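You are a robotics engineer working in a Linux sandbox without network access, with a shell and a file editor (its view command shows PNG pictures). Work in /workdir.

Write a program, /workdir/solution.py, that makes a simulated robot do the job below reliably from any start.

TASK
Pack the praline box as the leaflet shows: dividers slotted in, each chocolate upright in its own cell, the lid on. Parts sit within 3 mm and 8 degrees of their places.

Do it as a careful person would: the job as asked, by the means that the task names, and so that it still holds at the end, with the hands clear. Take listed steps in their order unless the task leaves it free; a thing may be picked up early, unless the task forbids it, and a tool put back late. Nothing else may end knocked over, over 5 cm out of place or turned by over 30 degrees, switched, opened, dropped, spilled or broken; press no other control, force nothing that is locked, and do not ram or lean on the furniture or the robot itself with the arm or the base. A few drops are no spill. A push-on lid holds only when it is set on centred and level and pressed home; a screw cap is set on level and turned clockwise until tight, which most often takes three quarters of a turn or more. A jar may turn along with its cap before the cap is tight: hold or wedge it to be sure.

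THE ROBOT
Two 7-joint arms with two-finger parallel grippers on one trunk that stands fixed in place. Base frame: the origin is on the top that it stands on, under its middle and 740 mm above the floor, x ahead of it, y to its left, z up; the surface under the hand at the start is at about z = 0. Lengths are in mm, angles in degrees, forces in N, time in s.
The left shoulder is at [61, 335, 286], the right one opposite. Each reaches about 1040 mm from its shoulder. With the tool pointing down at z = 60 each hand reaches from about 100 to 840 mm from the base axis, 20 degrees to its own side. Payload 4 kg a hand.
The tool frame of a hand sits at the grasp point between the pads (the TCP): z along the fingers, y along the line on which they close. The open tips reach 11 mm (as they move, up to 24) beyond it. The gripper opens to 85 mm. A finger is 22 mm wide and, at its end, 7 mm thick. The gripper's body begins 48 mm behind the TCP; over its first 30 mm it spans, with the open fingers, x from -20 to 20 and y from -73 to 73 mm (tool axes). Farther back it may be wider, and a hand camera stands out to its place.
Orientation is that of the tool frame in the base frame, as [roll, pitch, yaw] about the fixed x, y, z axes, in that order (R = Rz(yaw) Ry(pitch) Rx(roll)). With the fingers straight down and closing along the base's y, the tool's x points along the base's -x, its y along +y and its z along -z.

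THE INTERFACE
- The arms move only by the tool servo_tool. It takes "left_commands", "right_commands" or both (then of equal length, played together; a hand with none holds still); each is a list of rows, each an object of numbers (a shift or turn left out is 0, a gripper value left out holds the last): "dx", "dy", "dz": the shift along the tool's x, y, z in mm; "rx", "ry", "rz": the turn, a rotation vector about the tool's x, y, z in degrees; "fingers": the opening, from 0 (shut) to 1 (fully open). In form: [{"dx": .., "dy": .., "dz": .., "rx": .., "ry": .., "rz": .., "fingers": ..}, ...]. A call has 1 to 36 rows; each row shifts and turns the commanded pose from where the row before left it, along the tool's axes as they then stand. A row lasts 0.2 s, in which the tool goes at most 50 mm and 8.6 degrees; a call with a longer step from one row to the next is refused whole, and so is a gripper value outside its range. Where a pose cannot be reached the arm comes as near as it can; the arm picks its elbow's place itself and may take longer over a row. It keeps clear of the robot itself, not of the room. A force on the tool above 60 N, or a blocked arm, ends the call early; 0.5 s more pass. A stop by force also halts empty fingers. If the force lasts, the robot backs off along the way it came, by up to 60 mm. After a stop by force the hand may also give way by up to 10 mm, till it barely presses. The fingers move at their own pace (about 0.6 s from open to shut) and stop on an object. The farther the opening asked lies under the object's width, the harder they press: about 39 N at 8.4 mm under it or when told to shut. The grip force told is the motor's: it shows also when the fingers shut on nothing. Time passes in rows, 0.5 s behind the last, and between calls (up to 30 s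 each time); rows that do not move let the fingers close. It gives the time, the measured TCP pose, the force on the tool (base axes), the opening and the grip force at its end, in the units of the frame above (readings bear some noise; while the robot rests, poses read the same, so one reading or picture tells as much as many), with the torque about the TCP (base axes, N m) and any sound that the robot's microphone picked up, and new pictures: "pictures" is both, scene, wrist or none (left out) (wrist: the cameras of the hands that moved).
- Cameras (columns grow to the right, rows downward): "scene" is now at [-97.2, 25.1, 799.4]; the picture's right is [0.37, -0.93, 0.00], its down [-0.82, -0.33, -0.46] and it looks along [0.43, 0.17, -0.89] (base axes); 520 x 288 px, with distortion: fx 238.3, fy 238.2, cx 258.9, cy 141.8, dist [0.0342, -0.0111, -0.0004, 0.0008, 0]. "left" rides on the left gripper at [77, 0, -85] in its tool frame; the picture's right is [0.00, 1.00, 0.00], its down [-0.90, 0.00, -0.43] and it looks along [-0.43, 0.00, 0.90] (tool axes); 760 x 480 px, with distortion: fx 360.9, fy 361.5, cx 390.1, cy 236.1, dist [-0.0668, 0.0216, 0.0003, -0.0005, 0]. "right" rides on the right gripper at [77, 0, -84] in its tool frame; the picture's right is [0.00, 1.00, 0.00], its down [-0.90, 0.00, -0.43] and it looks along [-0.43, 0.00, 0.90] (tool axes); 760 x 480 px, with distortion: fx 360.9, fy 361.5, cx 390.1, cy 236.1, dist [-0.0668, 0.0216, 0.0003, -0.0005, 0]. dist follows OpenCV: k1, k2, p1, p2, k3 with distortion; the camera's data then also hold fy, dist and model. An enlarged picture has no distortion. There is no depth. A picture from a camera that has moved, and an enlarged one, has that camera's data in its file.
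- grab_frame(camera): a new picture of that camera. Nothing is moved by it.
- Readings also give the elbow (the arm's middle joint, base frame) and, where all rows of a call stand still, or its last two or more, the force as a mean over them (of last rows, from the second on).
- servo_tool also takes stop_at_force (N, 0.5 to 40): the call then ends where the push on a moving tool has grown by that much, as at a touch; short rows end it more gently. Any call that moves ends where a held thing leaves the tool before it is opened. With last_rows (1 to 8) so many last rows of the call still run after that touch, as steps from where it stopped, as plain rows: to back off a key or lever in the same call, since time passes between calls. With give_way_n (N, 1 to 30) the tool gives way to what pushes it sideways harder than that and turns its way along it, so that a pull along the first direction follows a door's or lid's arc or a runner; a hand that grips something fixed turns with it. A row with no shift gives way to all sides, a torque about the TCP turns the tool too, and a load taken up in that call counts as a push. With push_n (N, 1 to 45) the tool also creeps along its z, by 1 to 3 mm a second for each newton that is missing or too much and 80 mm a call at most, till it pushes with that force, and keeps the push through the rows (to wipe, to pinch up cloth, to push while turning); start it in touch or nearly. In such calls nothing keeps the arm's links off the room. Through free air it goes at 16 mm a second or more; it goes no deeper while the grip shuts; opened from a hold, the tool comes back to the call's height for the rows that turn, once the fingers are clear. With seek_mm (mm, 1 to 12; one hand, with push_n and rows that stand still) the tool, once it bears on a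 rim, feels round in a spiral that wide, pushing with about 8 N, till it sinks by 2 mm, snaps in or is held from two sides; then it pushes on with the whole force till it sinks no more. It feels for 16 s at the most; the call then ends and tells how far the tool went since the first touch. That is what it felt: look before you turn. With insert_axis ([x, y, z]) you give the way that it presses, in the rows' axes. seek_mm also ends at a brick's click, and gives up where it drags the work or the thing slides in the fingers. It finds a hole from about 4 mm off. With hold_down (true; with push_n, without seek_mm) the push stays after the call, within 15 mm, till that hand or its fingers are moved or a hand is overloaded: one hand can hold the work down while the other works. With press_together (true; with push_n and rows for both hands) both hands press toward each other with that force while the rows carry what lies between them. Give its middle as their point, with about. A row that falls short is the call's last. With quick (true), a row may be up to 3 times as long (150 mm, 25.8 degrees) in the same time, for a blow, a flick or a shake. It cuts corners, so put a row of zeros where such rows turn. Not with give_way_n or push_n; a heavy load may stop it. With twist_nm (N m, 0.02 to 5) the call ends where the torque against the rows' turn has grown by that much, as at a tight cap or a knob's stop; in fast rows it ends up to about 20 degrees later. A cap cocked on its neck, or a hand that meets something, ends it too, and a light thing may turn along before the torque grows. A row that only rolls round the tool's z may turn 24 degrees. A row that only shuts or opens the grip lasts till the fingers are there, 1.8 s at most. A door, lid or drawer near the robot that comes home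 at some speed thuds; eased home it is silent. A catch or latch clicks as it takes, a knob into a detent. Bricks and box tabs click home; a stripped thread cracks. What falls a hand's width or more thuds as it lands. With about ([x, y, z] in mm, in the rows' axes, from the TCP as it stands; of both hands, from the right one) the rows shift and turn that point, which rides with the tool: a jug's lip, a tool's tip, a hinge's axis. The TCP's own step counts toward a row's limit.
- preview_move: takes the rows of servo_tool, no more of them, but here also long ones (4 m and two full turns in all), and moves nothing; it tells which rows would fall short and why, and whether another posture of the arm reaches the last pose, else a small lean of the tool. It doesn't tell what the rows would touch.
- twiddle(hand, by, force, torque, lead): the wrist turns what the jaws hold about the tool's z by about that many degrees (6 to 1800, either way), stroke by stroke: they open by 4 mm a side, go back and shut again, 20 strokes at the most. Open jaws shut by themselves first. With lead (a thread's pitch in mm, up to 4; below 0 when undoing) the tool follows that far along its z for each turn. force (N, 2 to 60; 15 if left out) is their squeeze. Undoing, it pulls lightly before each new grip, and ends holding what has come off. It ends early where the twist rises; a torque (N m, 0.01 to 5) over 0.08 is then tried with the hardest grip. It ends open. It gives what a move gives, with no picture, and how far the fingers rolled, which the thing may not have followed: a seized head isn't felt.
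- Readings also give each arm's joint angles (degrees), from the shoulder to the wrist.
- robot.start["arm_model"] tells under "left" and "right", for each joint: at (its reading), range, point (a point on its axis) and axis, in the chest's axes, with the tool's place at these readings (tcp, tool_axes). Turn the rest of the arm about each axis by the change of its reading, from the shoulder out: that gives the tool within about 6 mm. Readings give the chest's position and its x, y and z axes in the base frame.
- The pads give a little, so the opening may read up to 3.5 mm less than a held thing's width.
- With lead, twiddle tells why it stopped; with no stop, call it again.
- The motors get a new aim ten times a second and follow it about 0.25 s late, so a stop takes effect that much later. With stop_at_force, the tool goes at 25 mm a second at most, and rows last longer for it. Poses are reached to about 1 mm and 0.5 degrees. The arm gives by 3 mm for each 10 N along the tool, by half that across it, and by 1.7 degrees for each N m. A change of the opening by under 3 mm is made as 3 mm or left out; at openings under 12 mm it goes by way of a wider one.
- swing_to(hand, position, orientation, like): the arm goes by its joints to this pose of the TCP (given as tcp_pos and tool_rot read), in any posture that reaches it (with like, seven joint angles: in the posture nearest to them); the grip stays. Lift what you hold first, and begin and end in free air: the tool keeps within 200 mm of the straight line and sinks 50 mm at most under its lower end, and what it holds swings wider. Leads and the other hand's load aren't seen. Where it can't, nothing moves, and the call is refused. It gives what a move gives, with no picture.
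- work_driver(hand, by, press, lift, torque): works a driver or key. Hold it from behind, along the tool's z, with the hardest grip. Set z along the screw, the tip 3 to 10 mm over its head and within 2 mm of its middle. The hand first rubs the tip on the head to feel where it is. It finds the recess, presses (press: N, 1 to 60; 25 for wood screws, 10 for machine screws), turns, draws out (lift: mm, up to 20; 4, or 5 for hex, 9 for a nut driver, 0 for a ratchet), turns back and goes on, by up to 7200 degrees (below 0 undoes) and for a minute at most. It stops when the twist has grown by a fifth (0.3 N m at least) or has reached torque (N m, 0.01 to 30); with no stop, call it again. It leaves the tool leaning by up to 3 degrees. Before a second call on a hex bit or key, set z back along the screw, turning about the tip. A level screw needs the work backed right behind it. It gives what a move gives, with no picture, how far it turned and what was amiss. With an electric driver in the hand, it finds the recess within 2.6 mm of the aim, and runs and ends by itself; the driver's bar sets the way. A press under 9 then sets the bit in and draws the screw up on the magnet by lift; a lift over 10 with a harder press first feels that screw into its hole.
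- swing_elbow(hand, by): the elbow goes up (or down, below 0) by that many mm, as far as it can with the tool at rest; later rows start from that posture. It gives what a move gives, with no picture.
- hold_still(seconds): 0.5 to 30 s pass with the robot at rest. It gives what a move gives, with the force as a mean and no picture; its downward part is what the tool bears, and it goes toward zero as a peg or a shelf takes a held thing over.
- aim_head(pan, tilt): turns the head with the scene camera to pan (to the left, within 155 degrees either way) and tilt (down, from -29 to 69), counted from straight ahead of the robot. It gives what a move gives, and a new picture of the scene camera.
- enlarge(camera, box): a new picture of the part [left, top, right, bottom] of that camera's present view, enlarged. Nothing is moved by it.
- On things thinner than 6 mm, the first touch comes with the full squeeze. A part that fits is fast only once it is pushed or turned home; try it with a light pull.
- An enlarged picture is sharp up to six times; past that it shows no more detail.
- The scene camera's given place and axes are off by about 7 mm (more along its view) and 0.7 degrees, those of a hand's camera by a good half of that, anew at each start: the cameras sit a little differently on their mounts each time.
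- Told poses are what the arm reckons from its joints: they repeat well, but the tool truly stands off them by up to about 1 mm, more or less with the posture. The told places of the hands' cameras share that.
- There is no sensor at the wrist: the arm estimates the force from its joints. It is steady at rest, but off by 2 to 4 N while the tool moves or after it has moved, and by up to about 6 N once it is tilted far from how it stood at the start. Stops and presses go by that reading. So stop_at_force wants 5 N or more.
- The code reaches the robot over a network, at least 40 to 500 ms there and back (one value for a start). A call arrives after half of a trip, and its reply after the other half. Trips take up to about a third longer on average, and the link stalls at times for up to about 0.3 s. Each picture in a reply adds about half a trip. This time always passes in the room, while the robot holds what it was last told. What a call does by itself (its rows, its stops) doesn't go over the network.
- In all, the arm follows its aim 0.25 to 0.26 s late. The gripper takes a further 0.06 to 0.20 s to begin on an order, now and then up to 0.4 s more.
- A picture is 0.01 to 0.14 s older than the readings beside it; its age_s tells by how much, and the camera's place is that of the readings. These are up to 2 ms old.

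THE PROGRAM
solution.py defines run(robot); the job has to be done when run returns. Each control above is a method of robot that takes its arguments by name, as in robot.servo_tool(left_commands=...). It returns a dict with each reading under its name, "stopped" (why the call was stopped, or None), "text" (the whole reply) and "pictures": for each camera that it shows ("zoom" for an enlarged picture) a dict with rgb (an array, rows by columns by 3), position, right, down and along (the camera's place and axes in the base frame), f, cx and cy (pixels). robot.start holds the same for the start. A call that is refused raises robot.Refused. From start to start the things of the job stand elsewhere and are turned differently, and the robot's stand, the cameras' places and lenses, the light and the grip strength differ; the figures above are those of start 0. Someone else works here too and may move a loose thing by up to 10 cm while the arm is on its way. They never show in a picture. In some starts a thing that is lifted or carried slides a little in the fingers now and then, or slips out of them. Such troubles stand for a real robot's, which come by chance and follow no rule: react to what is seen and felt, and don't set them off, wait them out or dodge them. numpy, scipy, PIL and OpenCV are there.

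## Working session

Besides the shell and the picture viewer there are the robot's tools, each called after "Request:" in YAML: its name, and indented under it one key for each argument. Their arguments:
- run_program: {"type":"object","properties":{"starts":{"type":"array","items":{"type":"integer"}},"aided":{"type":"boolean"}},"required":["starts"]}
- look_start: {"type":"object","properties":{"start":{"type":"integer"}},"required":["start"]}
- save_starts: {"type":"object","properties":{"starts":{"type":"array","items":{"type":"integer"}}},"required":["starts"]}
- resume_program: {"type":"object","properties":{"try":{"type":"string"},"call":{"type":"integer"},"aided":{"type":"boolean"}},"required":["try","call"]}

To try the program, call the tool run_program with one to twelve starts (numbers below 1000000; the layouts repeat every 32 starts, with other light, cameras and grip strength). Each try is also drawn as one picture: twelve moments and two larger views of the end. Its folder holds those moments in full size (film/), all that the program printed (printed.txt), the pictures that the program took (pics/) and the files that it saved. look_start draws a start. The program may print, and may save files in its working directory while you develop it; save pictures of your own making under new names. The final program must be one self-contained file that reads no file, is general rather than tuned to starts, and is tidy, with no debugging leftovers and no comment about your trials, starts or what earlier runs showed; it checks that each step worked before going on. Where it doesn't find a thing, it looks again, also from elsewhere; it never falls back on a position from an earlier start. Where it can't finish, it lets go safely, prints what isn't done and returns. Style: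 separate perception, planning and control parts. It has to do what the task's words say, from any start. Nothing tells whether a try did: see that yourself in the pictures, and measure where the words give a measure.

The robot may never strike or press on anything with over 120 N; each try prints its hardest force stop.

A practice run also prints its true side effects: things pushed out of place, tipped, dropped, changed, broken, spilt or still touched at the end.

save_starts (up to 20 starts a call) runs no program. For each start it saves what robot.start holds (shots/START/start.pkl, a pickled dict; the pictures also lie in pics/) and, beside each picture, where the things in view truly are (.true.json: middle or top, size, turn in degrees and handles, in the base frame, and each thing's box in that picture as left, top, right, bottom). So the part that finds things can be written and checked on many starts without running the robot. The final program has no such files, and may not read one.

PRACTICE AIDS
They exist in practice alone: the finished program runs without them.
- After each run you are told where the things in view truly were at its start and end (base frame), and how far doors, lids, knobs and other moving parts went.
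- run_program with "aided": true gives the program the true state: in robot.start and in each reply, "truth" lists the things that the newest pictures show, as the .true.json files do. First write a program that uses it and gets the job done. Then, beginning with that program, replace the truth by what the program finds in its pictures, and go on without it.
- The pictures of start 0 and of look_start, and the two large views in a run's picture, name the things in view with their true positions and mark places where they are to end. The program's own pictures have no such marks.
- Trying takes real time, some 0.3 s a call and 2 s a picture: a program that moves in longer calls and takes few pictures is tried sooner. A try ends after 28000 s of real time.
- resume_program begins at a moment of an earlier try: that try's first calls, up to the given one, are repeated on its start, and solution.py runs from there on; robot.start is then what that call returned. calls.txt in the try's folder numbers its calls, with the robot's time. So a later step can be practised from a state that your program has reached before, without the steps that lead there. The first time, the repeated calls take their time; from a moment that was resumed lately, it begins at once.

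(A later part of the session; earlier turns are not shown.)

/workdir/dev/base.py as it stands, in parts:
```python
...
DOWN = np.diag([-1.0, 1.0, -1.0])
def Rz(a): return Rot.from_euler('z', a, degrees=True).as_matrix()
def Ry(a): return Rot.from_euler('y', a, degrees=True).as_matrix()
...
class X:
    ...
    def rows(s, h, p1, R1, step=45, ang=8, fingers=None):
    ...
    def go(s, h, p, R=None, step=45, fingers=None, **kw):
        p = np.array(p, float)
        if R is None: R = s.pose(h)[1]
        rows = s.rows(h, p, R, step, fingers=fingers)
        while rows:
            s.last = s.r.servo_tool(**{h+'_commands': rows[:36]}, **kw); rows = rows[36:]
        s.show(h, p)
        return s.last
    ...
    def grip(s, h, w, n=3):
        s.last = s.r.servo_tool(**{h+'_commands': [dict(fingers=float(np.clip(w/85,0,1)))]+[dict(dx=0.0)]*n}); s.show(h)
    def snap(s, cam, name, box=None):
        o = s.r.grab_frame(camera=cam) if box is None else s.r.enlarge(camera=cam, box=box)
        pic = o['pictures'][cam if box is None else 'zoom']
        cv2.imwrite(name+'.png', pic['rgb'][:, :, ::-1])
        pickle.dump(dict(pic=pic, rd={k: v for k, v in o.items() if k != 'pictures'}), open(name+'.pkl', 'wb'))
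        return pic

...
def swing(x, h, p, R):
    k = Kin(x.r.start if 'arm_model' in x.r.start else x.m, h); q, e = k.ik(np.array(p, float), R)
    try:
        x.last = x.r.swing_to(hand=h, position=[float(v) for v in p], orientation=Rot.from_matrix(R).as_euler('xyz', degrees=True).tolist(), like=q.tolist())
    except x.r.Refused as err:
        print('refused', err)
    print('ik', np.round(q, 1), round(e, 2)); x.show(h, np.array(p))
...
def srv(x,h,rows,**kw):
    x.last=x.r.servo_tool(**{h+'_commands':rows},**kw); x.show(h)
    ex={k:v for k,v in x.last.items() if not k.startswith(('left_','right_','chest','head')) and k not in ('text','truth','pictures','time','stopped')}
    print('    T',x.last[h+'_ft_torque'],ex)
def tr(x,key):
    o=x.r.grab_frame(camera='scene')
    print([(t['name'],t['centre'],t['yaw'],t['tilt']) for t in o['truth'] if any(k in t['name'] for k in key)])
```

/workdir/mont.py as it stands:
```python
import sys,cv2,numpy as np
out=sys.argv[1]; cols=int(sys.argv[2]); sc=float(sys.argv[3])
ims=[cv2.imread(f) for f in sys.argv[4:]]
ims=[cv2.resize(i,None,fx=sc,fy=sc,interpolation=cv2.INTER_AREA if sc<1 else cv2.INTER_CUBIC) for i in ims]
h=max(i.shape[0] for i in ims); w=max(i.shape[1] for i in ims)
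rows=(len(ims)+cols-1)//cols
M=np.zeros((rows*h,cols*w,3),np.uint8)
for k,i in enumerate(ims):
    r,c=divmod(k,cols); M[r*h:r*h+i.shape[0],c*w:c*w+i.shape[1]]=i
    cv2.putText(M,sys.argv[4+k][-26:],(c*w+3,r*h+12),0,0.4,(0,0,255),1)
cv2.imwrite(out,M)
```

View /workdir/v/a.png

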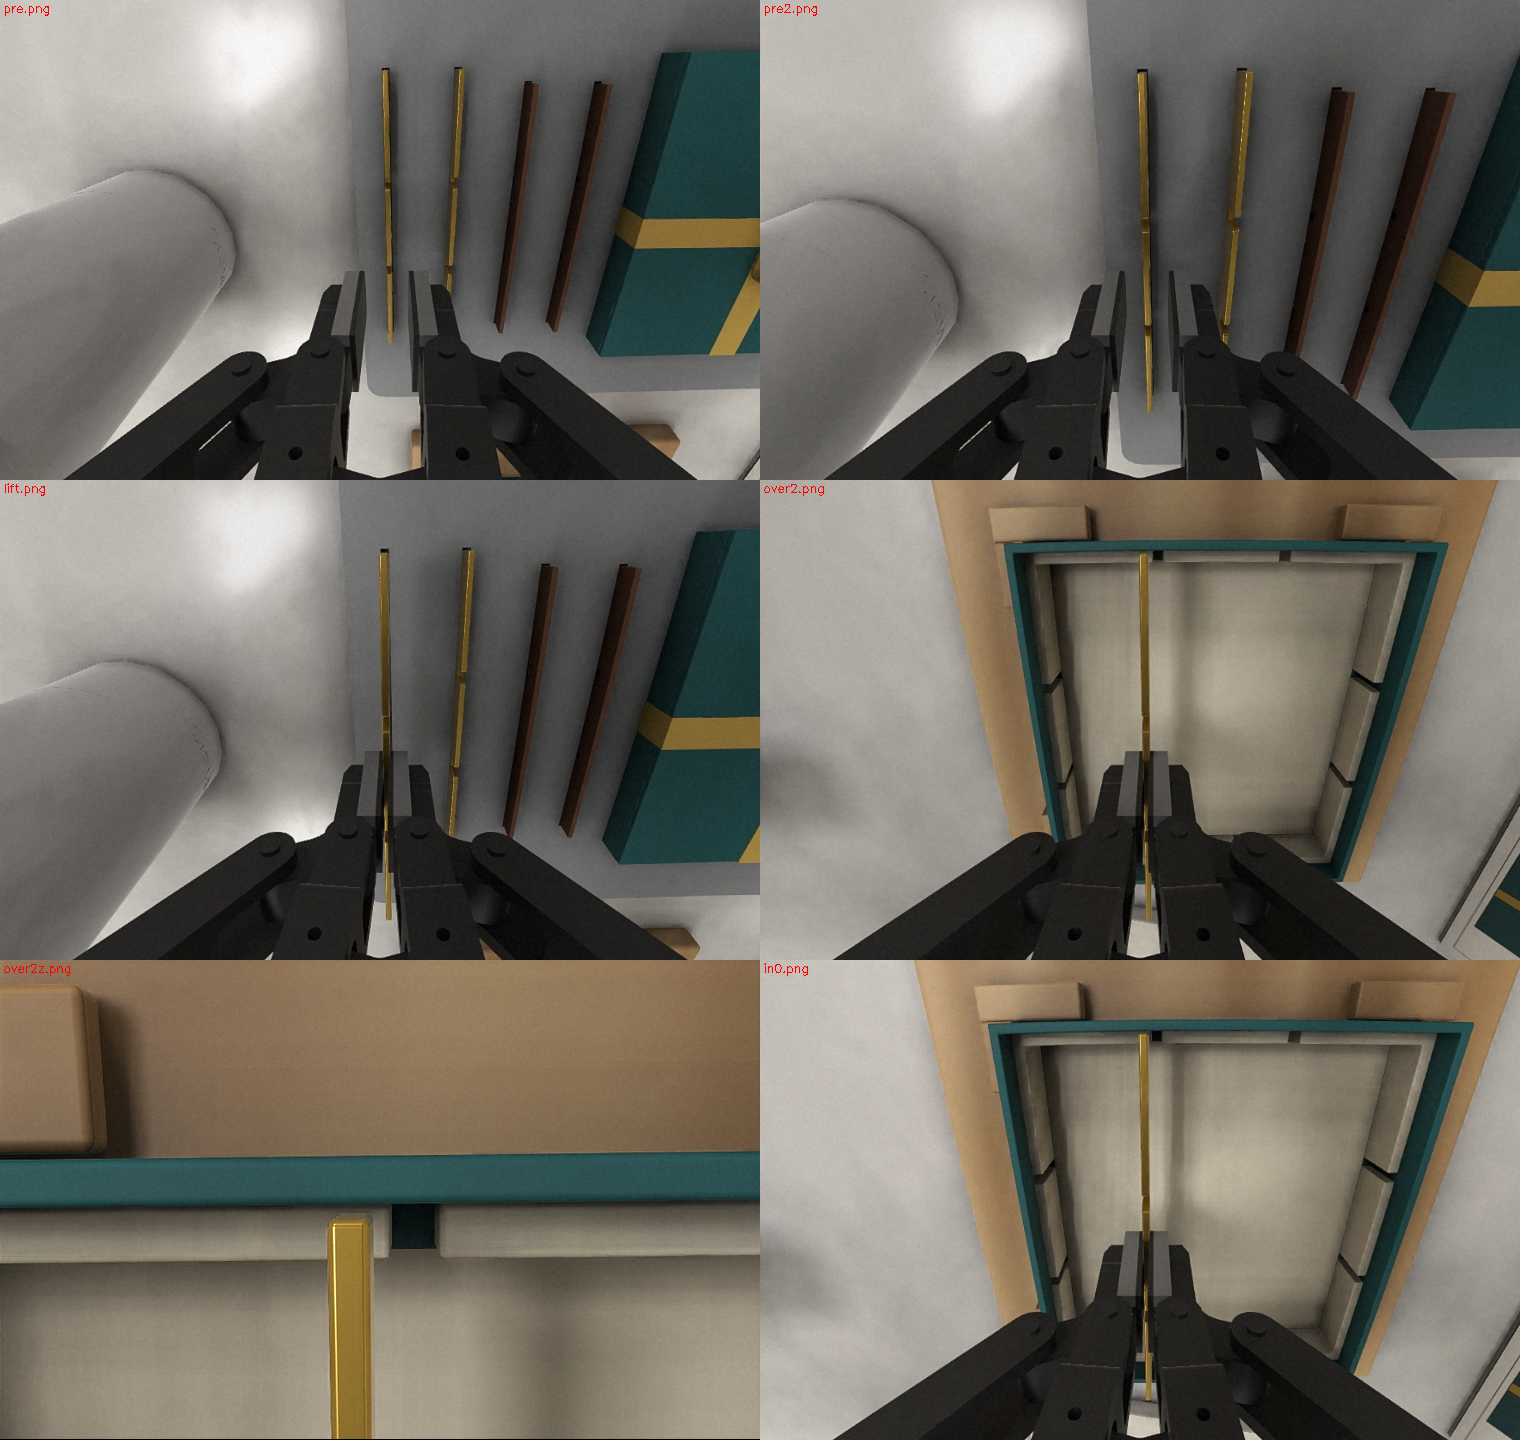

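```bash
cd /workdir; cat > dev/e6.py <<'E'
def run(robot):
    x = X(robot); h='right'
    swing(x,'left', [200, 750, 330], Rz(90)@DOWN)
    swing(x,h, [303, 35, 120], Rz(-90)@DOWN)
    c=np.zeros(6); K=['dx','dy','dz','rx','ry','rz']
    def st(rows,tag):
        for r in rows:
            for i,k in enumerate(K): c[i]+=r.get(k,0)
        x.last = robot.servo_tool(right_commands=rows); L=x.last
        print(tag, np.round(c,2).tolist(), L['right_tcp_pos'], L['right_tool_rot'], L['right_ft_force'], L['right_joint angles'])
    for k,v,n in [('dy',.2,12),('dy',-.2,12),('rz',.1,12),('rz',-.1,12)]:
        for i in range(n): st([{k:v}],'small')
    for i in range(12):
        st([dict(dz=-5.),dict(dy=-3.),dict(dz=0.),dict(dy=3.2),dict(dz=5.)],'away')
    for i in range(12):
        st([dict(rz=-2.),dict(dz=0.),dict(dz=0.),dict(rz=2.1)],'awayrz')
    for i in range(12):
        st([dict(dz=2.)],'down')
E
cat dev/base.py dev/e6.py > solution.py
```

```text
(no output)
```

Request:
run_program:
  starts: [18]

```text
start 18: the program ran to its end; ended at 97 s after 86 calls; force stops 0; side effects: none; picture: runs/009_start18/film.png
truly, at the start (base frame, mm): long divider strip middle [202.0, 350.0, 22.0], turned -90.0 degrees; long divider strip middle [235.0, 351.0, 22.0], turned -90.0 degrees; short divider strip middle [268.0, 351.0, 22.0], turned -90.0 degrees; short divider strip middle [301.0, 351.0, 22.0], turned -90.0 degrees; ribboned lid middle [404.0, 352.0, 38.0], turned -90.0 degrees; cherry bonbon middle [327.0, -193.0, 16.0], turned -104.0 degrees; pistachio praline middle [288.0, -348.0, 16.0], turned -64.0 degrees; white truffle middle [308.0, -271.0, 16.0], turned -24.0 degrees; hazelnut praline middle [385.0, -290.0, 16.0],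 turned 16.0 degrees; foil bonbon middle [366.0, -368.0, 16.0], turned 56.0 degrees; hazelnut praline middle [405.0, -213.0, 16.0], turned 96.0 degrees; white truffle middle [240.0, -253.0, 16.0], turned 136.0 degrees; pistachio praline middle [220.0, -331.0, 16.0], turned 176.0 degrees; cherry bonbon middle [259.0, -176.0, 16.0], turned -144.0 degrees; praline box middle [325.0, 35.0, 34.0], turned -90.0 degrees; packing jig middle [325.0, 35.0, 13.0], turned -90.0 degrees
truly, at the end (base frame, mm): long divider strip middle [202.0, 350.0, 22.0], turned -90.0 degrees; long divider strip middle [235.0, 351.0, 22.0], turned -90.0 degrees; short divider strip middle [268.0, 351.0, 22.0], turned -90.0 degrees; short divider strip middle [301.0, 351.0, 22.0], turned -90.0 degrees; ribboned lid middle [404.0, 352.0, 38.0], turned -90.0 degrees; cherry bonbon middle [327.0, -193.0, 16.0], turned -104.0 degrees; pistachio praline middle [288.0, -348.0, 16.0], turned -64.0 degrees; white truffle middle [308.0, -271.0, 16.0], turned -24.0 degrees; hazelnut praline middle [385.0, -290.0, 16.0], turned 16.0 degrees; foil bonbon middle [366.0, -368.0, 16.0], turned 56.0 degrees; hazelnut praline middle [405.0, -213.0, 16.0], turned 96.0 degrees; white truffle middle [240.0, -253.0, 16.0], turned 136.0 degrees; pistachio praline middle [220.0, -331.0, 16.0], turned 176.0 degrees; cherry bonbon middle [259.0, -176.0, 16.0], turned -144.0 degrees; praline box middle [325.0, 35.0, 34.0], turned -90.0 degrees; packing jig middle [325.0, 35.0, 13.0], turned -90.0 degrees
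32.0]
awayrz [0.0, 2.4, 0.0, 0.0, 0.0, 0.7] [305.5, 35.0, 120.4] [179.9, -0.1, 89.4] [-0.4, 2.9, -2.2] [54.3, 30.5, -2.3, 103.5, 1.6, 45.8, 32.0]
awayrz [0.0, 2.4, 0.0, 0.0, 0.0, 0.8] [305.4, 35.1, 120.3] [179.9, -0.1, 89.4] [-0.2, 2.8, -1.6] [54.3, 30.5, -2.3, 103.6, 1.6, 45.8, 31.9]
awayrz [0.0, 2.4, 0.0, 0.0, 0.0, 0.9] [305.2, 35.1, 120.3] [179.9, -0.1, 89.3] [0.8, 2.1, -1.7] [54.3, 30.5, -2.4, 103.6, 1.7, 45.8, 31.8]
awayrz [0.0, 2.4, 0.0, 0.0, 0.0, 1.0] [305.7, 34.9, 119.3] [180.0, -0.1, 89.2] [0.6, 1.1, -1.5] [54.1, 30.7, -2.5, 103.6, 1.7, 45.7, 31.8]
awayrz [0.0, 2.4, 0.0, 0.0, 0.0, 1.1] [305.6, 34.9, 119.2] [-180.0, -0.1, 88.8] [-0.3, 0.7, -1.6] [54.2, 30.7, -2.4, 103.6, 1.6, 45.7, 31.4]
awayrz [0.0, 2.4, 0.0, 0.0, 0.0, 1.2] [305.4, 34.7, 119.5] [-180.0, -0.1, 88.8] [0.1, 1.2, -1.0] [54.1, 30.7, -2.5, 103.5, 1.7, 45.8, 31.4]
down [0.0, 2.4, 2.0, 0.0, 0.0, 1.2] [305.2, 34.7, 117.5] [-180.0, -0.1, 88.9] [0.3, 1.4, -1.3] [54.1, 30.9, -2.5, 103.7, 1.7, 45.5, 31.4]
down [0.0, 2.4, 4.0, 0.0, 0.0, 1.2] [305.3, 34.9, 116.1] [-180.0, -0.1, 88.9] [0.3, 1.1, -1.3] [54.1, 31.0, -2.5, 103.7, 1.7, 45.3, 31.4]
down [0.0, 2.4, 6.0, 0.0, 0.0, 1.2] [305.6, 35.2, 114.1] [-180.0, -0.1, 88.9] [0.3, 1.0, -1.1] [54.1, 31.2, -2.5, 103.8, 1.8, 45.0, 31.4]
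down [0.0, 2.4, 8.0, 0.0, 0.0, 1.2] [305.5, 35.1, 112.0] [-180.0, -0.1, 88.9] [0.4, 1.1, -1.4] [54.1, 31.4, -2.5, 104.0, 1.8, 44.6, 31.3]
down [0.0, 2.4, 10.0, 0.0, 0.0, 1.2] [305.5, 34.8, 109.8] [-179.9, 0.0, 88.9] [0.4, 1.3, -1.5] [54.1, 31.6, -2.5, 104.1, 1.8, 44.3, 31.3]
down [0.0, 2.4, 12.0, 0.0, 0.0, 1.2] [305.3, 34.7, 107.8] [-179.9, 0.0, 88.9] [1.0, 1.0, -1.4] [54.1, 31.9, -2.5, 104.2, 1.8, 44.0, 31.3]
down [0.0, 2.4, 14.0, 0.0, 0.0, 1.2] [305.3, 35.0, 105.4] [-179.9, 0.0, 88.9] [0.7, 0.7, -1.7] [54.1, 32.1, -2.5, 104.3, 1.9, 43.6, 31.3]
down [0.0, 2.4, 16.0, 0.0, 0.0, 1.2] [305.4, 35.2, 103.4] [-180.0, -0.1, 88.9] [1.2, 1.2, -2.2] [54.1, 32.3, -2.6, 104.5, 1.9, 43.3, 31.3]
down [0.0, 2.4, 18.0, 0.0, 0.0, 1.2] [305.3, 35.0, 102.3] [-180.0, -0.1, 88.9] [0.9, 1.4, -2.1] [54.1, 32.4, -2.6, 104.5, 1.9, 43.1, 31.2]
down [0.0, 2.4, 20.0, 0.0, 0.0, 1.2] [305.4, 35.3, 99.8] [-179.9, 0.0, 88.9] [1.0, 1.7, -2.3] [54.1, 32.7, -2.6, 104.6, 1.9, 42.7, 31.2]
down [0.0, 2.4, 22.0, 0.0, 0.0, 1.2] [305.5, 35.2, 97.8] [-179.9, 0.0, 88.9] [1.1, 1.5, -2.5] [54.1, 32.9, -2.6, 104.7, 2.0, 42.4, 31.2]
down [0.0, 2.4, 24.0, 0.0, 0.0, 1.2] [305.5, 35.1, 95.6] [-179.9, 0.0, 88.9] [0.5, 1.5, -2.6] [54.1, 33.1, -2.6, 104.9, 2.0, 42.1, 31.2]
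```

```bash
cd /workdir; d=$(ls -d runs/* | tail -1); head -66 $d/printed.txt | cut -c1-170
```

```text
ik [-71.8  18.2   0.   80.1   0.   81.6 161.7] 0.01
left t 4.7 want [200 750 330] at [199.4, 750.4, 329.9] [-179.8, 0.2, -90.0] F [-0.8, -1.3, 0.4] w 85.3 0.1 J [-71.1, 18.1, 1.1, 80.4, -0.5, 81.3, 162.2] None
ik [ 56.2  30.4   0.  103.7  -0.   45.8  33.9] 0.02
right t 10.9 want [303  35 120] at [303.4, 34.8, 120.3] [179.8, -0.2, 90.2] F [0.5, 2.2, -1.6] w 85.3 0.0 J [54.8, 30.3, -2.0, 104.0, 1.5, 45.5, 32.6] None
small [0.0, 0.2, 0.0, 0.0, 0.0, 0.0] [303.4, 34.7, 120.2] [179.8, -0.2, 90.2] [0.5, 2.2, -1.6] [54.8, 30.3, -2.0, 104.0, 1.5, 45.4, 32.6]
small [0.0, 0.4, 0.0, 0.0, 0.0, 0.0] [303.4, 34.7, 120.2] [179.8, -0.2, 90.2] [0.4, 2.2, -1.6] [54.8, 30.3, -2.0, 104.0, 1.5, 45.4, 32.6]
small [0.0, 0.6, 0.0, 0.0, 0.0, 0.0] [303.4, 34.7, 120.2] [179.8, -0.2, 90.2] [0.5, 2.1, -1.6] [54.8, 30.3, -2.0, 104.0, 1.5, 45.4, 32.6]
small [0.0, 0.8, 0.0, 0.0, 0.0, 0.0] [304.3, 34.9, 120.2] [179.8, -0.2, 90.2] [-0.1, 2.0, -1.9] [54.6, 30.4, -2.0, 103.9, 1.5, 45.5, 32.8]
small [0.0, 1.0, 0.0, 0.0, 0.0, 0.0] [304.2, 35.0, 120.1] [179.8, -0.2, 90.2] [-0.1, 2.0, -1.9] [54.7, 30.4, -2.0, 103.9, 1.5, 45.5, 32.7]
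small [0.0, 1.2, 0.0, 0.0, 0.0, 0.0] [304.2, 35.0, 120.2] [179.8, -0.2, 90.2] [-0.1, 2.0, -1.9] [54.7, 30.4, -2.0, 103.9, 1.5, 45.5, 32.7]
small [0.0, 1.4, 0.0, 0.0, 0.0, 0.0] [304.2, 35.0, 120.2] [179.8, -0.2, 90.2] [-0.1, 1.9, -1.9] [54.7, 30.4, -2.0, 103.9, 1.5, 45.5, 32.7]
small [0.0, 1.6, 0.0, 0.0, 0.0, 0.0] [304.2, 35.0, 120.2] [179.8, -0.2, 90.2] [-0.1, 2.0, -1.9] [54.7, 30.4, -2.0, 103.9, 1.5, 45.5, 32.7]
small [0.0, 1.8, 0.0, 0.0, 0.0, 0.0] [305.2, 34.9, 120.3] [179.8, -0.2, 90.2] [-0.1, 1.8, -2.2] [54.5, 30.5, -2.0, 103.7, 1.5, 45.5, 32.9]
small [0.0, 2.0, 0.0, 0.0, 0.0, 0.0] [305.1, 34.9, 120.2] [179.8, -0.2, 90.2] [-0.1, 1.9, -2.1] [54.6, 30.5, -2.0, 103.8, 1.5, 45.5, 32.8]
small [0.0, 2.2, 0.0, 0.0, 0.0, 0.0] [305.1, 35.0, 120.3] [179.8, -0.2, 90.2] [-0.1, 1.9, -2.1] [54.6, 30.5, -2.0, 103.8, 1.5, 45.5, 32.8]
small [0.0, 2.4, 0.0, 0.0, 0.0, 0.0] [305.1, 35.0, 120.3] [179.8, -0.2, 90.2] [-0.1, 1.9, -2.1] [54.6, 30.5, -2.0, 103.8, 1.5, 45.5, 32.8]
small [0.0, 2.2, 0.0, 0.0, 0.0, 0.0] [305.1, 35.0, 120.2] [179.8, -0.2, 90.2] [-0.1, 1.9, -2.1] [54.6, 30.5, -2.0, 103.8, 1.5, 45.5, 32.8]
small [0.0, 2.0, 0.0, 0.0, 0.0, 0.0] [305.1, 35.0, 120.3] [179.8, -0.2, 90.2] [-0.1, 1.8, -2.1] [54.6, 30.5, -2.0, 103.8, 1.5, 45.5, 32.8]
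small [0.0, 1.8, 0.0, 0.0, 0.0, 0.0] [305.1, 35.0, 120.2] [179.8, -0.2, 90.2] [-0.1, 1.8, -2.1] [54.6, 30.5, -2.0, 103.8, 1.5, 45.5, 32.8]
small [0.0, 1.6, 0.0, 0.0, 0.0, 0.0] [305.1, 35.0, 120.3] [179.8, -0.2, 90.2] [-0.1, 1.8, -2.1] [54.6, 30.5, -2.0, 103.8, 1.5, 45.5, 32.8]
small [0.0, 1.4, 0.0, 0.0, 0.0, 0.0] [303.9, 35.0, 120.0] [179.8, -0.2, 90.2] [-0.2, 2.1, -1.9] [54.7, 30.4, -2.0, 103.9, 1.5, 45.4, 32.7]
small [0.0, 1.2, 0.0, 0.0, 0.0, 0.0] [304.0, 35.0, 120.0] [179.8, -0.2, 90.2] [-0.2, 2.1, -2.0] [54.6, 30.4, -2.0, 103.9, 1.5, 45.5, 32.7]
small [0.0, 1.0, 0.0, 0.0, 0.0, 0.0] [304.0, 34.9, 120.0] [179.8, -0.2, 90.2] [-0.2, 2.1, -1.9] [54.6, 30.4, -2.0, 103.9, 1.5, 45.5, 32.7]
small [0.0, 0.8, 0.0, 0.0, 0.0, 0.0] [304.0, 34.9, 120.0] [179.8, -0.2, 90.2] [-0.2, 2.1, -1.9] [54.6, 30.4, -2.0, 103.9, 1.5, 45.5, 32.7]
small [0.0, 0.6, 0.0, 0.0, 0.0, 0.0] [304.0, 34.9, 120.0] [179.8, -0.2, 90.2] [-0.2, 2.1, -2.0] [54.6, 30.4, -2.0, 103.9, 1.5, 45.5, 32.7]
small [0.0, 0.4, 0.0, 0.0, 0.0, 0.0] [302.9, 35.0, 120.0] [179.8, -0.2, 90.2] [0.1, 1.8, -1.8] [54.8, 30.3, -2.1, 104.0, 1.5, 45.4, 32.6]
small [0.0, 0.2, 0.0, 0.0, 0.0, 0.0] [303.0, 34.9, 120.0] [179.8, -0.2, 90.2] [0.1, 1.8, -1.9] [54.7, 30.3, -2.1, 104.0, 1.5, 45.4, 32.6]
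small [0.0, 0.0, 0.0, 0.0, 0.0, 0.0] [303.0, 34.9, 119.9] [179.8, -0.2, 90.2] [0.1, 1.8, -1.9] [54.7, 30.3, -2.1, 104.0, 1.5, 45.4, 32.6]
small [0.0, 0.0, 0.0, 0.0, 0.0, 0.1] [303.0, 34.9, 120.0] [179.8, -0.2, 90.2] [0.1, 1.8, -1.9] [54.7, 30.3, -2.1, 104.0, 1.5, 45.4, 32.6]
small [0.0, 0.0, 0.0, 0.0, 0.0, 0.2] [303.0, 34.9, 119.9] [179.8, -0.2, 89.7] [-0.6, 1.6, -1.9] [54.8, 30.3, -1.9, 104.0, 1.4, 45.4, 32.2]
small [0.0, 0.0, 0.0, 0.0, 0.0, 0.3] [303.0, 34.9, 119.9] [179.8, -0.2, 89.7] [-0.6, 1.6, -1.9] [54.8, 30.3, -1.9, 104.0, 1.4, 45.4, 32.2]
small [0.0, 0.0, 0.0, 0.0, 0.0, 0.4] [303.0, 34.9, 119.9] [179.8, -0.2, 89.7] [-0.6, 1.6, -1.8] [54.8, 30.3, -1.9, 104.0, 1.4, 45.4, 32.2]
small [0.0, 0.0, 0.0, 0.0, 0.0, 0.5] [303.0, 34.9, 119.9] [179.8, -0.2, 89.7] [-0.7, 1.6, -1.9] [54.8, 30.3, -1.9, 104.0, 1.4, 45.4, 32.2]
small [0.0, 0.0, 0.0, 0.0, 0.0, 0.6] [303.0, 34.9, 119.9] [179.8, -0.2, 89.7] [-0.6, 1.6, -1.9] [54.8, 30.3, -1.9, 104.0, 1.4, 45.4, 32.2]
small [0.0, 0.0, 0.0, 0.0, 0.0, 0.7] [302.9, 34.9, 119.9] [179.8, -0.2, 89.2] [-0.2, 1.7, -1.6] [54.9, 30.3, -1.8, 104.0, 1.3, 45.4, 31.8]
small [0.0, 0.0, 0.0, 0.0, 0.0, 0.8] [303.0, 34.9, 119.9] [179.8, -0.2, 89.2] [-0.2, 1.6, -1.6] [54.9, 30.3, -1.8, 104.0, 1.3, 45.4, 31.8]
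small [0.0, 0.0, 0.0, 0.0, 0.0, 0.9] [303.0, 34.9, 119.9] [179.8, -0.2, 89.2] [-0.2, 1.7, -1.6] [54.9, 30.3, -1.8, 104.0, 1.3, 45.4, 31.8]
small [0.0, 0.0, 0.0, 0.0, 0.0, 1.0] [303.0, 34.9, 119.9] [179.8, -0.2, 89.2] [-0.2, 1.7, -1.6] [54.9, 30.3, -1.8, 104.0, 1.3, 45.4, 31.8]
small [0.0, 0.0, 0.0, 0.0, 0.0, 1.1] [303.0, 34.9, 119.9] [179.8, -0.2, 89.2] [-0.3, 1.7, -1.5] [54.9, 30.3, -1.8, 104.0, 1.3, 45.4, 31.8]
small [0.0, 0.0, 0.0, 0.0, 0.0, 1.2] [302.9, 34.9, 119.8] [179.8, -0.2, 88.7] [-0.4, 1.6, -1.7] [55.0, 30.3, -1.7, 104.0, 1.3, 45.4, 31.4]
small [0.0, 0.0, 0.0, 0.0, 0.0, 1.1] [303.0, 34.9, 119.9] [179.8, -0.2, 88.7] [-0.4, 1.7, -1.7] [55.0, 30.3, -1.7, 104.0, 1.3, 45.4, 31.4]
small [0.0, 0.0, 0.0, 0.0, 0.0, 1.0] [303.0, 34.9, 119.9] [179.8, -0.2, 88.7] [-0.4, 1.6, -1.7] [55.0, 30.3, -1.7, 104.0, 1.3, 45.4, 31.4]
small [0.0, 0.0, 0.0, 0.0, 0.0, 0.9] [303.0, 34.9, 119.8] [179.8, -0.2, 89.2] [-0.6, 1.3, -1.9] [54.9, 30.3, -1.8, 104.0, 1.4, 45.4, 31.8]
small [0.0, 0.0, 0.0, 0.0, 0.0, 0.8] [303.0, 34.9, 119.8] [179.8, -0.2, 89.2] [-0.6, 1.3, -1.9] [54.9, 30.3, -1.8, 104.0, 1.4, 45.4, 31.8]
small [0.0, 0.0, 0.0, 0.0, 0.0, 0.7] [303.0, 34.9, 119.8] [179.8, -0.2, 89.2] [-0.6, 1.3, -1.9] [54.9, 30.3, -1.8, 104.0, 1.4, 45.4, 31.8]
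small [0.0, 0.0, 0.0, 0.0, 0.0, 0.6] [303.0, 34.9, 119.8] [179.8, -0.2, 89.2] [-0.6, 1.3, -1.9] [54.9, 30.3, -1.8, 104.0, 1.4, 45.4, 31.8]
small [0.0, 0.0, 0.0, 0.0, 0.0, 0.5] [303.0, 34.9, 119.8] [179.8, -0.2, 89.2] [-0.6, 1.3, -1.9] [54.9, 30.3, -1.8, 104.0, 1.4, 45.4, 31.8]
small [0.0, 0.0, 0.0, 0.0, 0.0, 0.4] [303.0, 34.9, 119.8] [179.8, -0.2, 89.7] [-0.4, 1.2, -2.0] [54.8, 30.3, -2.0, 104.0, 1.5, 45.4, 32.2]
small [0.0, 0.0, 0.0, 0.0, 0.0, 0.3] [303.0, 34.9, 119.8] [179.8, -0.2, 89.7] [-0.4, 1.2, -2.0] [54.8, 30.4, -2.0, 104.0, 1.5, 45.4, 32.2]
small [0.0, 0.0, 0.0, 0.0, 0.0, 0.2] [303.0, 34.9, 119.8] [179.8, -0.2, 89.7] [-0.4, 1.2, -2.0] [54.8, 30.4, -2.0, 104.0, 1.5, 45.4, 32.2]
small [0.0, 0.0, 0.0, 0.0, 0.0, 0.1] [303.0, 34.9, 119.8] [179.8, -0.2, 89.7] [-0.4, 1.2, -2.0] [54.8, 30.4, -2.0, 104.0, 1.5, 45.4, 32.2]
small [0.0, 0.0, 0.0, 0.0, 0.0, 0.0] [303.0, 34.9, 119.8] [179.8, -0.2, 89.7] [-0.4, 1.2, -2.0] [54.8, 30.4, -2.0, 104.0, 1.5, 45.4, 32.2]
away [0.0, 0.2, 0.0, 0.0, 0.0, 0.0] [302.8, 34.9, 119.5] [179.9, -0.1, 90.2] [0.7, 2.3, -2.1] [54.7, 30.5, -2.2, 103.9, 1.6, 45.5, 32.5]
away [0.0, 0.4, 0.0, 0.0, 0.0, 0.0] [303.0, 34.7, 119.9] [179.9, -0.1, 90.2] [0.4, 2.3, -1.8] [54.5, 30.4, -2.3, 103.9, 1.7, 45.6, 32.5]
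away [0.0, 0.6, 0.0, 0.0, 0.0, 0.0] [303.7, 35.1, 120.2] [179.9, -0.1, 90.2] [1.3, 1.1, -3.3] [54.5, 30.5, -2.4, 103.7, 1.8, 45.7, 32.4]
away [0.0, 0.8, 0.0, 0.0, 0.0, 0.0] [303.9, 35.2, 120.1] [179.9, -0.1, 90.2] [0.9, 1.5, -3.2] [54.4, 30.5, -2.5, 103.7, 1.8, 45.7, 32.4]
away [0.0, 1.0, 0.0, 0.0, 0.0, 0.0] [304.0, 35.2, 119.8] [179.9, -0.1, 90.2] [1.7, 1.7, -3.0] [54.3, 30.5, -2.6, 103.7, 1.9, 45.6, 32.3]
away [0.0, 1.2, 0.0, 0.0, 0.0, 0.0] [304.3, 34.6, 119.7] [179.9, -0.1, 90.2] [-0.1, 1.8, -2.7] [54.1, 30.5, -2.7, 103.8, 2.0, 45.6, 32.3]
away [0.0, 1.4, 0.0, 0.0, 0.0, 0.0] [304.3, 35.0, 119.6] [179.9, -0.1, 90.2] [1.3, 1.9, -2.9] [54.1, 30.6, -2.8, 103.7, 2.1, 45.7, 32.2]
away [0.0, 1.6, 0.0, 0.0, 0.0, 0.0] [304.3, 34.4, 119.7] [179.9, -0.1, 90.2] [1.2, 1.8, -2.2] [54.0, 30.5, -2.9, 103.8, 2.1, 45.7, 32.2]
away [0.0, 1.8, 0.0, 0.0, 0.0, 0.0] [305.0, 35.0, 120.1] [179.9, -0.1, 90.2] [1.9, 2.2, -1.7] [53.9, 30.6, -3.0, 103.6, 2.2, 45.8, 32.2]
away [0.0, 2.0, 0.0, 0.0, 0.0, 0.0] [304.5, 34.8, 119.6] [179.9, -0.1, 90.2] [3.2, 2.4, -1.4] [54.8, 30.5, -1.8, 103.7, 1.3, 45.6, 33.0]
away [0.0, 2.2, 0.0, 0.0, 0.0, 0.0] [305.2, 35.1, 120.4] [179.9, -0.1, 90.2] [1.8, 2.8, -2.2] [54.7, 30.5, -1.9, 103.6, 1.4, 45.7, 33.0]
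away [0.0, 2.4, 0.0, 0.0, 0.0, 0.0] [305.2, 34.5, 120.2] [179.9, -0.1, 90.2] [0.6, 2.2, -2.7] [54.5, 30.5, -2.0, 103.7, 1.5, 45.7, 32.9]
awayrz [0.0, 2.4, 0.0, 0.0, 0.0, 0.1] [305.3, 35.0, 120.6] [179.9, -0.1, 90.0] [0.8, 2.4, -2.9] [54.6, 30.5, -2.0, 103.6, 1.5, 45.9, 32.7]
awayrz [0.0, 2.4, 0.0, 0.0, 0.0, 0.2] [305.8, 34.9, 120.7] [179.9, -0.1, 89.9] [0.5, 1.9, -2.8] [54.5, 30.5, -2.0, 103.5, 1.5, 45.9, 32.6]
```

```bash
cd /workdir; cat > dev/e7.py <<'E'
def pv(x,h,p,R):
    o=x.r.preview_move(**{h+'_commands':x.rows(h,np.array(p,float),R,step=400,ang=90)})
    return o['text'][-150:]
def run(robot):
    x = X(robot); h='right'
    swing(x,'left', [150, 780, 330], Rz(90)@DOWN)
    swing(x,h, [260, 320, 130], Rz(-82)@DOWN)
    x.grip(h,16)
    for yaw in (-82,98):
        swing(x,h, [260, 320, 130], Rz(yaw)@DOWN)
        for lean in (0,-15,15):
            print(yaw,lean,pv(x,h,[120,318,46],Rz(yaw)@Ry(lean)@DOWN))
            print(yaw,lean,pv(x,h,[159,318,46],Rz(yaw)@Ry(lean)@DOWN))
    swing(x,h, [260, 0, 130], Rz(-90)@DOWN)
    print('mast',pv(x,h,[0,0,46],Rz(-90)@DOWN))
    swing(x,h, [260, 0, 130], Rz(0)@DOWN)
    print('mast',pv(x,h,[0,0,46],Rz(0)@DOWN))
    print('mast high',pv(x,h,[0,0,250],Rz(0)@DOWN))
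    # bow
    x.grip(h,40)
    R=Rz(-82)@DOWN
    swing(x,h,[330,250,170],R)
    swing(x,h,[330,-150,170],DOWN)
    for z in (42,38,34):
        x.go(h,[333,-191,80],DOWN,fingers=40/85)
        x.go(h,[333,-191,z],DOWN,step=15)
        x.grip(h,24)
        x.grip(h,40)
    x.go(h,[333,-191,36],DOWN)
    x.grip(h,23)
    x.go(h,[333,-191,90],DOWN,step=15)
    x.snap(h,'choc')
    tr(x,['hazel'])
    x.go(h,[333,-191,36],DOWN,step=15)
    x.grip(h,32)
    x.go(h,[333,-191,110],DOWN,step=15)
    x.snap(h,'choc2')
    h='left'
    swing(x,h,[359,348,150],R)
    x.grip(h,35)
    x.snap(h,'lid0')
    x.go(h,[359,348,75],R)
    srv(x,h,[dict(dz=2.)]*12,stop_at_force=6)
    srv(x,h,[dict(dz=-2.)])
    x.grip(h,0)
    x.go(h,[359,348,110],R,step=10)
    x.snap(h,'lid1')
    x.last=robot.hold_still(seconds=1); print(x.last['left_mean force'])
    tr(x,['lid'])
    x.go(h,[359,348,70],R,step=10)
    srv(x,h,[dict(dz=2.)]*12,stop_at_force=6)
    x.grip(h,35)
    x.go(h,[359,348,110],R,step=10)
E
cat dev/base.py dev/e7.py > solution.py
```

```text
(no output)
```

Request:
run_program:
  starts: [4]
  aided: true

```text
start 4: the program ran to its end; ended at 119 s after 61 calls; force stops 0; side effects: none; picture: runs/010_start4/film.png
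truly, at the start (base frame, mm): long divider strip middle [159.0, 318.0, 22.0], turned -82.0 degrees; long divider strip middle [192.0, 323.0, 22.0], turned -82.0 degrees; short divider strip middle [225.0, 328.0, 22.0], turned -82.0 degrees; short divider strip middle [257.0, 333.0, 22.0], turned -82.0 degrees; ribboned lid middle [359.0, 348.0, 38.0], turned -82.0 degrees; cherry bonbon middle [261.0, -226.0, 16.0], turned -64.0 degrees; pistachio praline middle [330.0, -370.0, 16.0], turned -24.0 degrees; white truffle middle [296.0, -298.0, 16.0], turned 16.0 degrees; hazelnut praline middle [368.0, -264.0, 16.0], turned 56.0 degrees; foil bonbon middle [402.0, -336.0, 16.0], turned 96.0 degrees; hazelnut praline middle [333.0, -191.0, 16.0], turned 136.0 degrees; white truffle middle [232.0, -328.0, 16.0], turned 176.0 degrees; pistachio praline middle [267.0, -400.0, 16.0], turned -144.0 degrees; cherry bonbon middle [198.0, -256.0, 16.0], turned -104.0 degrees; praline leaflet middle [622.0, 18.0, 133.0], turned -91.0 degrees; praline box middle [325.0, 35.0, 34.0], turned -90.0 degrees
truly, at the end (base frame, mm): long divider strip middle [159.0, 318.0, 22.0], turned -82.0 degrees; long divider strip middle [192.0, 323.0, 22.0], turned -82.0 degrees; short divider strip middle [225.0, 328.0, 22.0], turned -82.0 degrees; short divider strip middle [257.0, 333.0, 22.0], turned -82.0 degrees; ribboned lid middle [359.0, 349.0, 38.0], turned -82.0 degrees; cherry bonbon middle [261.0, -226.0, 16.0], turned -64.0 degrees; pistachio praline middle [330.0, -370.0, 16.0], turned -24.0 degrees; white truffle middle [296.0, -298.0, 16.0], turned 16.0 degrees; hazelnut praline middle [368.0, -264.0, 16.0], turned 56.0 degrees; foil bonbon middle [402.0, -336.0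, 16.0], turned 96.0 degrees; hazelnut praline middle [333.0, -191.0, 16.0], turned 135.0 degrees; white truffle middle [232.0, -328.0, 16.0], turned 176.0 degrees; pistachio praline middle [267.0, -400.0, 16.0], turned -144.0 degrees; cherry bonbon middle [198.0, -256.0, 16.0], turned -104.0 degrees; divider board middle [291.0, 338.0, 10.0], turned -82.0 degrees; praline tray middle [314.0, -289.0, 6.0], turned -64.0 degrees
149.5] [-179.8, -0.2, 98.0] F [-1.2, -2.9, 0.4] w 35.0 0.0 J [-1.3, 12.8, 2.6, 126.1, -0.6, 41.3, -93.7] None
left t 102.3 want [359. 348.  75.] at [358.4, 347.5, 74.9] [179.9, 0.4, 98.0] F [-1.2, -1.9, 1.0] w 35.0 0.0 J [-2.4, 23.6, 2.0, 132.2, -2.9, 24.1, -91.1] None
left t 104.9 want None at [359.8, 347.3, 62.2] [179.8, 0.4, 98.0] F [1.2, 0.0, 1.6] w 35.0 0.1 J [-2.5, 25.9, 1.9, 132.7, -3.3, 21.2, -90.7] stopped in row 9 (left hand): the force on the tool changed by as much as was asked; the commanded pose now lies on the row's line, as far along as the tool got
    T [-0.03, 0.16, 0.1] {"left joints allow a turn about the tool's z of": [350.0, -160.0], 'stopped in row 9 (left hand)': "the force on the tool changed by as much as was asked; the commanded pose now lies on the row's line, as far along as the tool got"}
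left t 105.9 want None at [358.6, 347.4, 63.6] [179.7, 0.4, 98.0] F [-0.5, -1.1, -1.9] w 35.0 0.0 J [-2.5, 25.6, 1.9, 132.8, -3.3, 21.3, -90.7] None
    T [0.2, -0.05, -0.02] {"left joints allow a turn about the tool's z of": [350.0, -160.0]}
left t 107.8 want None at [358.8, 347.5, 63.8] [179.7, 0.4, 98.0] F [-0.7, -1.3, -1.3] w 16.0 44.0 J [-2.4, 25.6, 2.0, 132.8, -3.3, 21.4, -90.7] None
left t 109.6 want [359. 348. 110.] at [359.2, 347.9, 110.2] [-180.0, -0.2, 98.0] F [-0.5, -2.3, -1.2] w 16.0 44.1 J [-0.3, 18.2, 3.9, 129.5, -1.9, 32.4, -92.3] None
[-0.5, -2.23, -1.31]
[('ribboned lid', [359.0, 349.0, 85.0], -82.0, 1)]
left t 113.7 want [359. 348.  70.] at [359.6, 347.8, 69.6] [-180.0, -0.2, 98.0] F [-0.1, -1.6, -0.4] w 16.0 44.0 J [-0.9, 24.7, 3.4, 132.1, -3.2, 23.3, -91.1] None
left t 115.6 want None at [359.0, 347.8, 63.4] [179.9, 0.2, 98.0] F [-2.2, -1.3, 2.1] w 16.0 44.1 J [-1.8, 25.6, 2.7, 132.6, -3.8, 21.8, -90.2] stopped in row 6 (left hand): the force on the tool changed by as much as was asked; the commanded pose now lies on the row's line, as far along as the tool got
    T [0.7, -0.42, 0.19] {"left joints allow a turn about the tool's z of": [350.0, -160.0], 'stopped in row 6 (left hand)': "the force on the tool changed by as much as was asked; the commanded pose now lies on the row's line, as far along as the tool got"}
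left t 117.3 want None at [359.1, 347.9, 63.3] [179.9, 0.2, 98.0] F [-1.1, -1.1, 0.2] w 35.0 0.2 J [-1.8, 25.6, 2.7, 132.6, -3.8, 21.7, -90.2] None
left t 119.0 want [359. 348. 110.] at [359.3, 348.0, 110.1] [-179.9, -0.4, 98.0] F [-1.6, -1.3, -0.1] w 35.0 0.2 J [0.5, 18.3, 4.6, 129.4, -2.0, 32.5, -92.3] None
```

```bash
cd /workdir; d=$(ls -d runs/* | tail -1); grep -v '^ik' $d/printed.txt | sed 's/ J \[[^]]*\]//' | cut -c1-200; cd $d; python3 /workdir/mont.py /workdir/v/a.png 2 1 choc.png choc2.png lid0.png lid1.png
```

```text
left t 5.0 want [150 780 330] at [149.3, 780.1, 330.8] [-180.0, -0.1, -90.2] F [-0.2, 0.7, 0.5] w 85.1 0.1 None
right t 11.7 want [260 320 130] at [259.6, 320.3, 129.7] [179.9, 0.0, 98.2] F [0.4, -1.0, -2.0] w 85.1 0.2 None
right t 13.8 want None at [260.1, 319.8, 130.1] [179.9, 0.1, 98.2] F [1.0, -3.0, -1.5] w 15.6 0.1 None
right t 14.7 want [260 320 130] at [260.1, 319.8, 130.1] [179.9, 0.1, 98.2] F [1.1, -3.2, -1.5] w 15.6 0.0 None
-82 0 uld fall short: row 1 (row 1: the arm would meet the robot's body; short by 74.0 mm and 0.0 degrees; no clear posture reaches the last pose from here)
-82 0 0 mm and 0.0 degrees; no clear posture reaches the last pose from here; it does with the tool turned by [18.0, 24.0, 0.0] degrees about the base axes)
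-82 -15 uld fall short: row 1 (row 1: the arm would meet the robot's body; short by 77.0 mm and 7.0 degrees; no clear posture reaches the last pose from here)
-82 -15  mm and 4.0 degrees; no clear posture reaches the last pose from here; it does with the tool turned by [18.0, 23.0, -5.0] degrees about the base axes)
-82 15 uld fall short: row 1 (row 1: the arm would meet the robot's body; short by 69.0 mm and 7.0 degrees; no clear posture reaches the last pose from here)
-82 15 0 mm and 3.0 degrees; no clear posture reaches the last pose from here; it does with the tool turned by [-2.0, 14.0, 4.0] degrees about the base axes)
right t 25.8 want [260 320 130] at [260.3, 319.8, 129.8] [-179.8, 0.1, -81.7] F [0.7, -1.2, -0.6] w 15.6 0.2 None
98 0 uld fall short: row 1 (row 1: the arm would meet the robot's body; short by 74.0 mm and 0.0 degrees; no clear posture reaches the last pose from here)
98 0 0 mm and 0.0 degrees; no clear posture reaches the last pose from here; it does with the tool turned by [18.0, 24.0, 0.0] degrees about the base axes)
98 -15 uld fall short: row 1 (row 1: the arm would meet the robot's body; short by 69.0 mm and 7.0 degrees; no clear posture reaches the last pose from here)
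98 -15 0 mm and 3.0 degrees; no clear posture reaches the last pose from here; it does with the tool turned by [-2.0, 14.0, 4.0] degrees about the base axes)
98 15 uld fall short: row 1 (row 1: the arm would meet the robot's body; short by 77.0 mm and 7.0 degrees; no clear posture reaches the last pose from here)
98 15  mm and 4.0 degrees; no clear posture reaches the last pose from here; it does with the tool turned by [18.0, 23.0, -6.0] degrees about the base axes)
right t 37.3 want [260   0 130] at [259.7, -0.0, 130.0] [179.9, 0.2, 89.9] F [0.0, -0.3, -0.8] w 15.6 0.1 None
mast uld fall short: row 1 (row 1: the arm would meet the robot's body; short by 78.0 mm and 0.0 degrees; no clear posture reaches the last pose from here)
right t 42.9 want [260   0 130] at [259.9, 0.1, 129.9] [179.8, 0.1, -180.0] F [-0.4, -2.1, -1.2] w 15.6 0.0 None
mast ld fall short: row 1 (row 1: the arm would meet the robot's body; short by 101.0 mm and 0.0 degrees; no clear posture reaches the last pose from here)
mast high 0 mm and 0.0 degrees; no clear posture reaches the last pose from here; it does with the tool turned by [-30.0, 0.0, 0.0] degrees about the base axes)
right t 45.2 want None at [259.9, 0.1, 129.8] [179.8, 0.1, -180.0] F [-0.5, -2.1, -1.1] w 39.5 0.1 None
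right t 50.5 want [330 250 170] at [330.4, 250.7, 170.0] [-179.8, 0.1, 98.0] F [-0.3, 0.2, -1.1] w 39.5 0.1 None
right t 57.1 want [ 330 -150  170] at [330.5, -150.3, 170.5] [-180.0, 0.1, 180.0] F [-0.3, -0.5, -0.9] w 39.5 0.1 None
right t 58.6 want [ 333. -191.   80.] at [331.9, -190.7, 79.5] [-180.0, -0.2, -180.0] F [-1.3, -1.2, -1.1] w 39.5 0.1 None
right t 59.9 want [ 333. -191.   42.] at [333.7, -191.1, 42.2] [-179.9, -0.2, -180.0] F [-0.1, -1.2, 0.3] w 39.5 0.1 None
right t 61.8 want None at [333.8, -190.9, 42.1] [180.0, 0.2, -180.0] F [0.1, -0.8, -0.4] w 26.2 8.9 None
right t 63.5 want None at [333.8, -190.9, 42.0] [180.0, 0.2, -180.0] F [0.0, -1.1, -0.6] w 39.5 0.0 None
right t 64.4 want [ 333. -191.   80.] at [332.9, -191.2, 80.6] [179.9, 0.1, 179.9] F [0.3, 0.2, -0.4] w 39.5 0.1 None
right t 65.7 want [ 333. -191.   38.] at [332.1, -190.8, 37.3] [179.9, -0.1, 180.0] F [0.4, -1.0, -0.4] w 39.5 0.0 None
right t 67.4 want None at [332.9, -190.8, 37.9] [179.9, -0.1, 180.0] F [0.3, -0.3, -0.7] w 27.4 13.2 None
right t 69.1 want None at [332.9, -190.8, 37.9] [179.9, -0.1, 180.0] F [0.4, -0.3, -0.8] w 40.3 0.1 None
right t 70.0 want [ 333. -191.   80.] at [332.9, -191.4, 79.6] [-179.8, 0.1, 180.0] F [1.5, -1.7, -1.7] w 40.3 0.0 None
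right t 71.5 want [ 333. -191.   34.] at [332.1, -190.9, 33.7] [179.9, 0.0, -180.0] F [0.7, -1.0, 1.3] w 40.3 0.2 None
right t 73.2 want None at [332.3, -191.0, 34.0] [179.9, 0.0, -180.0] F [0.0, -0.6, 0.9] w 27.4 11.9 None
right t 75.0 want None at [332.3, -191.0, 34.0] [179.9, 0.0, -180.0] F [0.2, -0.7, 1.0] w 40.3 0.0 None
right t 75.9 want [ 333. -191.   36.] at [333.3, -191.3, 36.0] [179.9, -0.1, -180.0] F [-0.2, -0.3, -0.9] w 40.3 0.0 None
right t 77.6 want None at [333.3, -191.3, 36.1] [179.9, -0.1, -180.0] F [-0.3, -0.1, -0.6] w 27.4 19.3 None
right t 79.1 want [ 333. -191.   90.] at [333.1, -190.6, 90.0] [-179.7, 0.1, 180.0] F [-0.8, -1.2, 0.3] w 27.4 21.0 None
[('hazelnut praline', [368.0, -264.0, 16.0], 56.0, 0), ('hazelnut praline', [333.0, -191.0, 70.0], 135.0, 0)]
right t 81.2 want [ 333. -191.   36.] at [332.8, -190.3, 36.1] [179.9, -0.1, 179.9] F [-0.8, -0.8, 0.9] w 27.4 21.1 None
right t 82.9 want None at [332.9, -190.7, 36.0] [179.9, -0.1, 180.0] F [-0.4, -0.4, 0.0] w 31.9 0.0 None
right t 84.6 want [ 333. -191.  110.] at [333.1, -190.9, 109.9] [179.8, 0.0, 180.0] F [-0.3, -0.6, -2.4] w 31.9 0.2 None
left t 99.0 want [359 348 150] at [359.2, 348.1, 149.6] [-179.8, -0.2, 98.0] F [-1.2, -2.9, 0.4] w 85.1 0.0 None
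left t 100.9 want None at [359.2, 348.1, 149.5] [-179.8, -0.2, 98.0] F [-1.2, -2.9, 0.4] w 35.0 0.0 None
left t 102.3 want [359. 348.  75.] at [358.4, 347.5, 74.9] [179.9, 0.4, 98.0] F [-1.2, -1.9, 1.0] w 35.0 0.0 None
left t 104.9 want None at [359.8, 347.3, 62.2] [179.8, 0.4, 98.0] F [1.2, 0.0, 1.6] w 35.0 0.1 stopped in row 9 (left hand): the force on the tool changed by as much as was asked; the commanded pose n
    T [-0.03, 0.16, 0.1] {"left joints allow a turn about the tool's z of": [350.0, -160.0], 'stopped in row 9 (left hand)': "the force on the tool changed by as much as was asked; the commanded pose 
left t 105.9 want None at [358.6, 347.4, 63.6] [179.7, 0.4, 98.0] F [-0.5, -1.1, -1.9] w 35.0 0.0 None
    T [0.2, -0.05, -0.02] {"left joints allow a turn about the tool's z of": [350.0, -160.0]}
left t 107.8 want None at [358.8, 347.5, 63.8] [179.7, 0.4, 98.0] F [-0.7, -1.3, -1.3] w 16.0 44.0 None
left t 109.6 want [359. 348. 110.] at [359.2, 347.9, 110.2] [-180.0, -0.2, 98.0] F [-0.5, -2.3, -1.2] w 16.0 44.1 None
[-0.5, -2.23, -1.31]
[('ribboned lid', [359.0, 349.0, 85.0], -82.0, 1)]
left t 113.7 want [359. 348.  70.] at [359.6, 347.8, 69.6] [-180.0, -0.2, 98.0] F [-0.1, -1.6, -0.4] w 16.0 44.0 None
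left t 115.6 want None at [359.0, 347.8, 63.4] [179.9, 0.2, 98.0] F [-2.2, -1.3, 2.1] w 16.0 44.1 stopped in row 6 (left hand): the force on the tool changed by as much as was asked; the commanded pos
    T [0.7, -0.42, 0.19] {"left joints allow a turn about the tool's z of": [350.0, -160.0], 'stopped in row 6 (left hand)': "the force on the tool changed by as much as was asked; the commanded pose 
left t 117.3 want None at [359.1, 347.9, 63.3] [179.9, 0.2, 98.0] F [-1.1, -1.1, 0.2] w 35.0 0.2 None
left t 119.0 want [359. 348. 110.] at [359.3, 348.0, 110.1] [-179.9, -0.4, 98.0] F [-1.6, -1.3, -0.1] w 35.0 0.2 None
```

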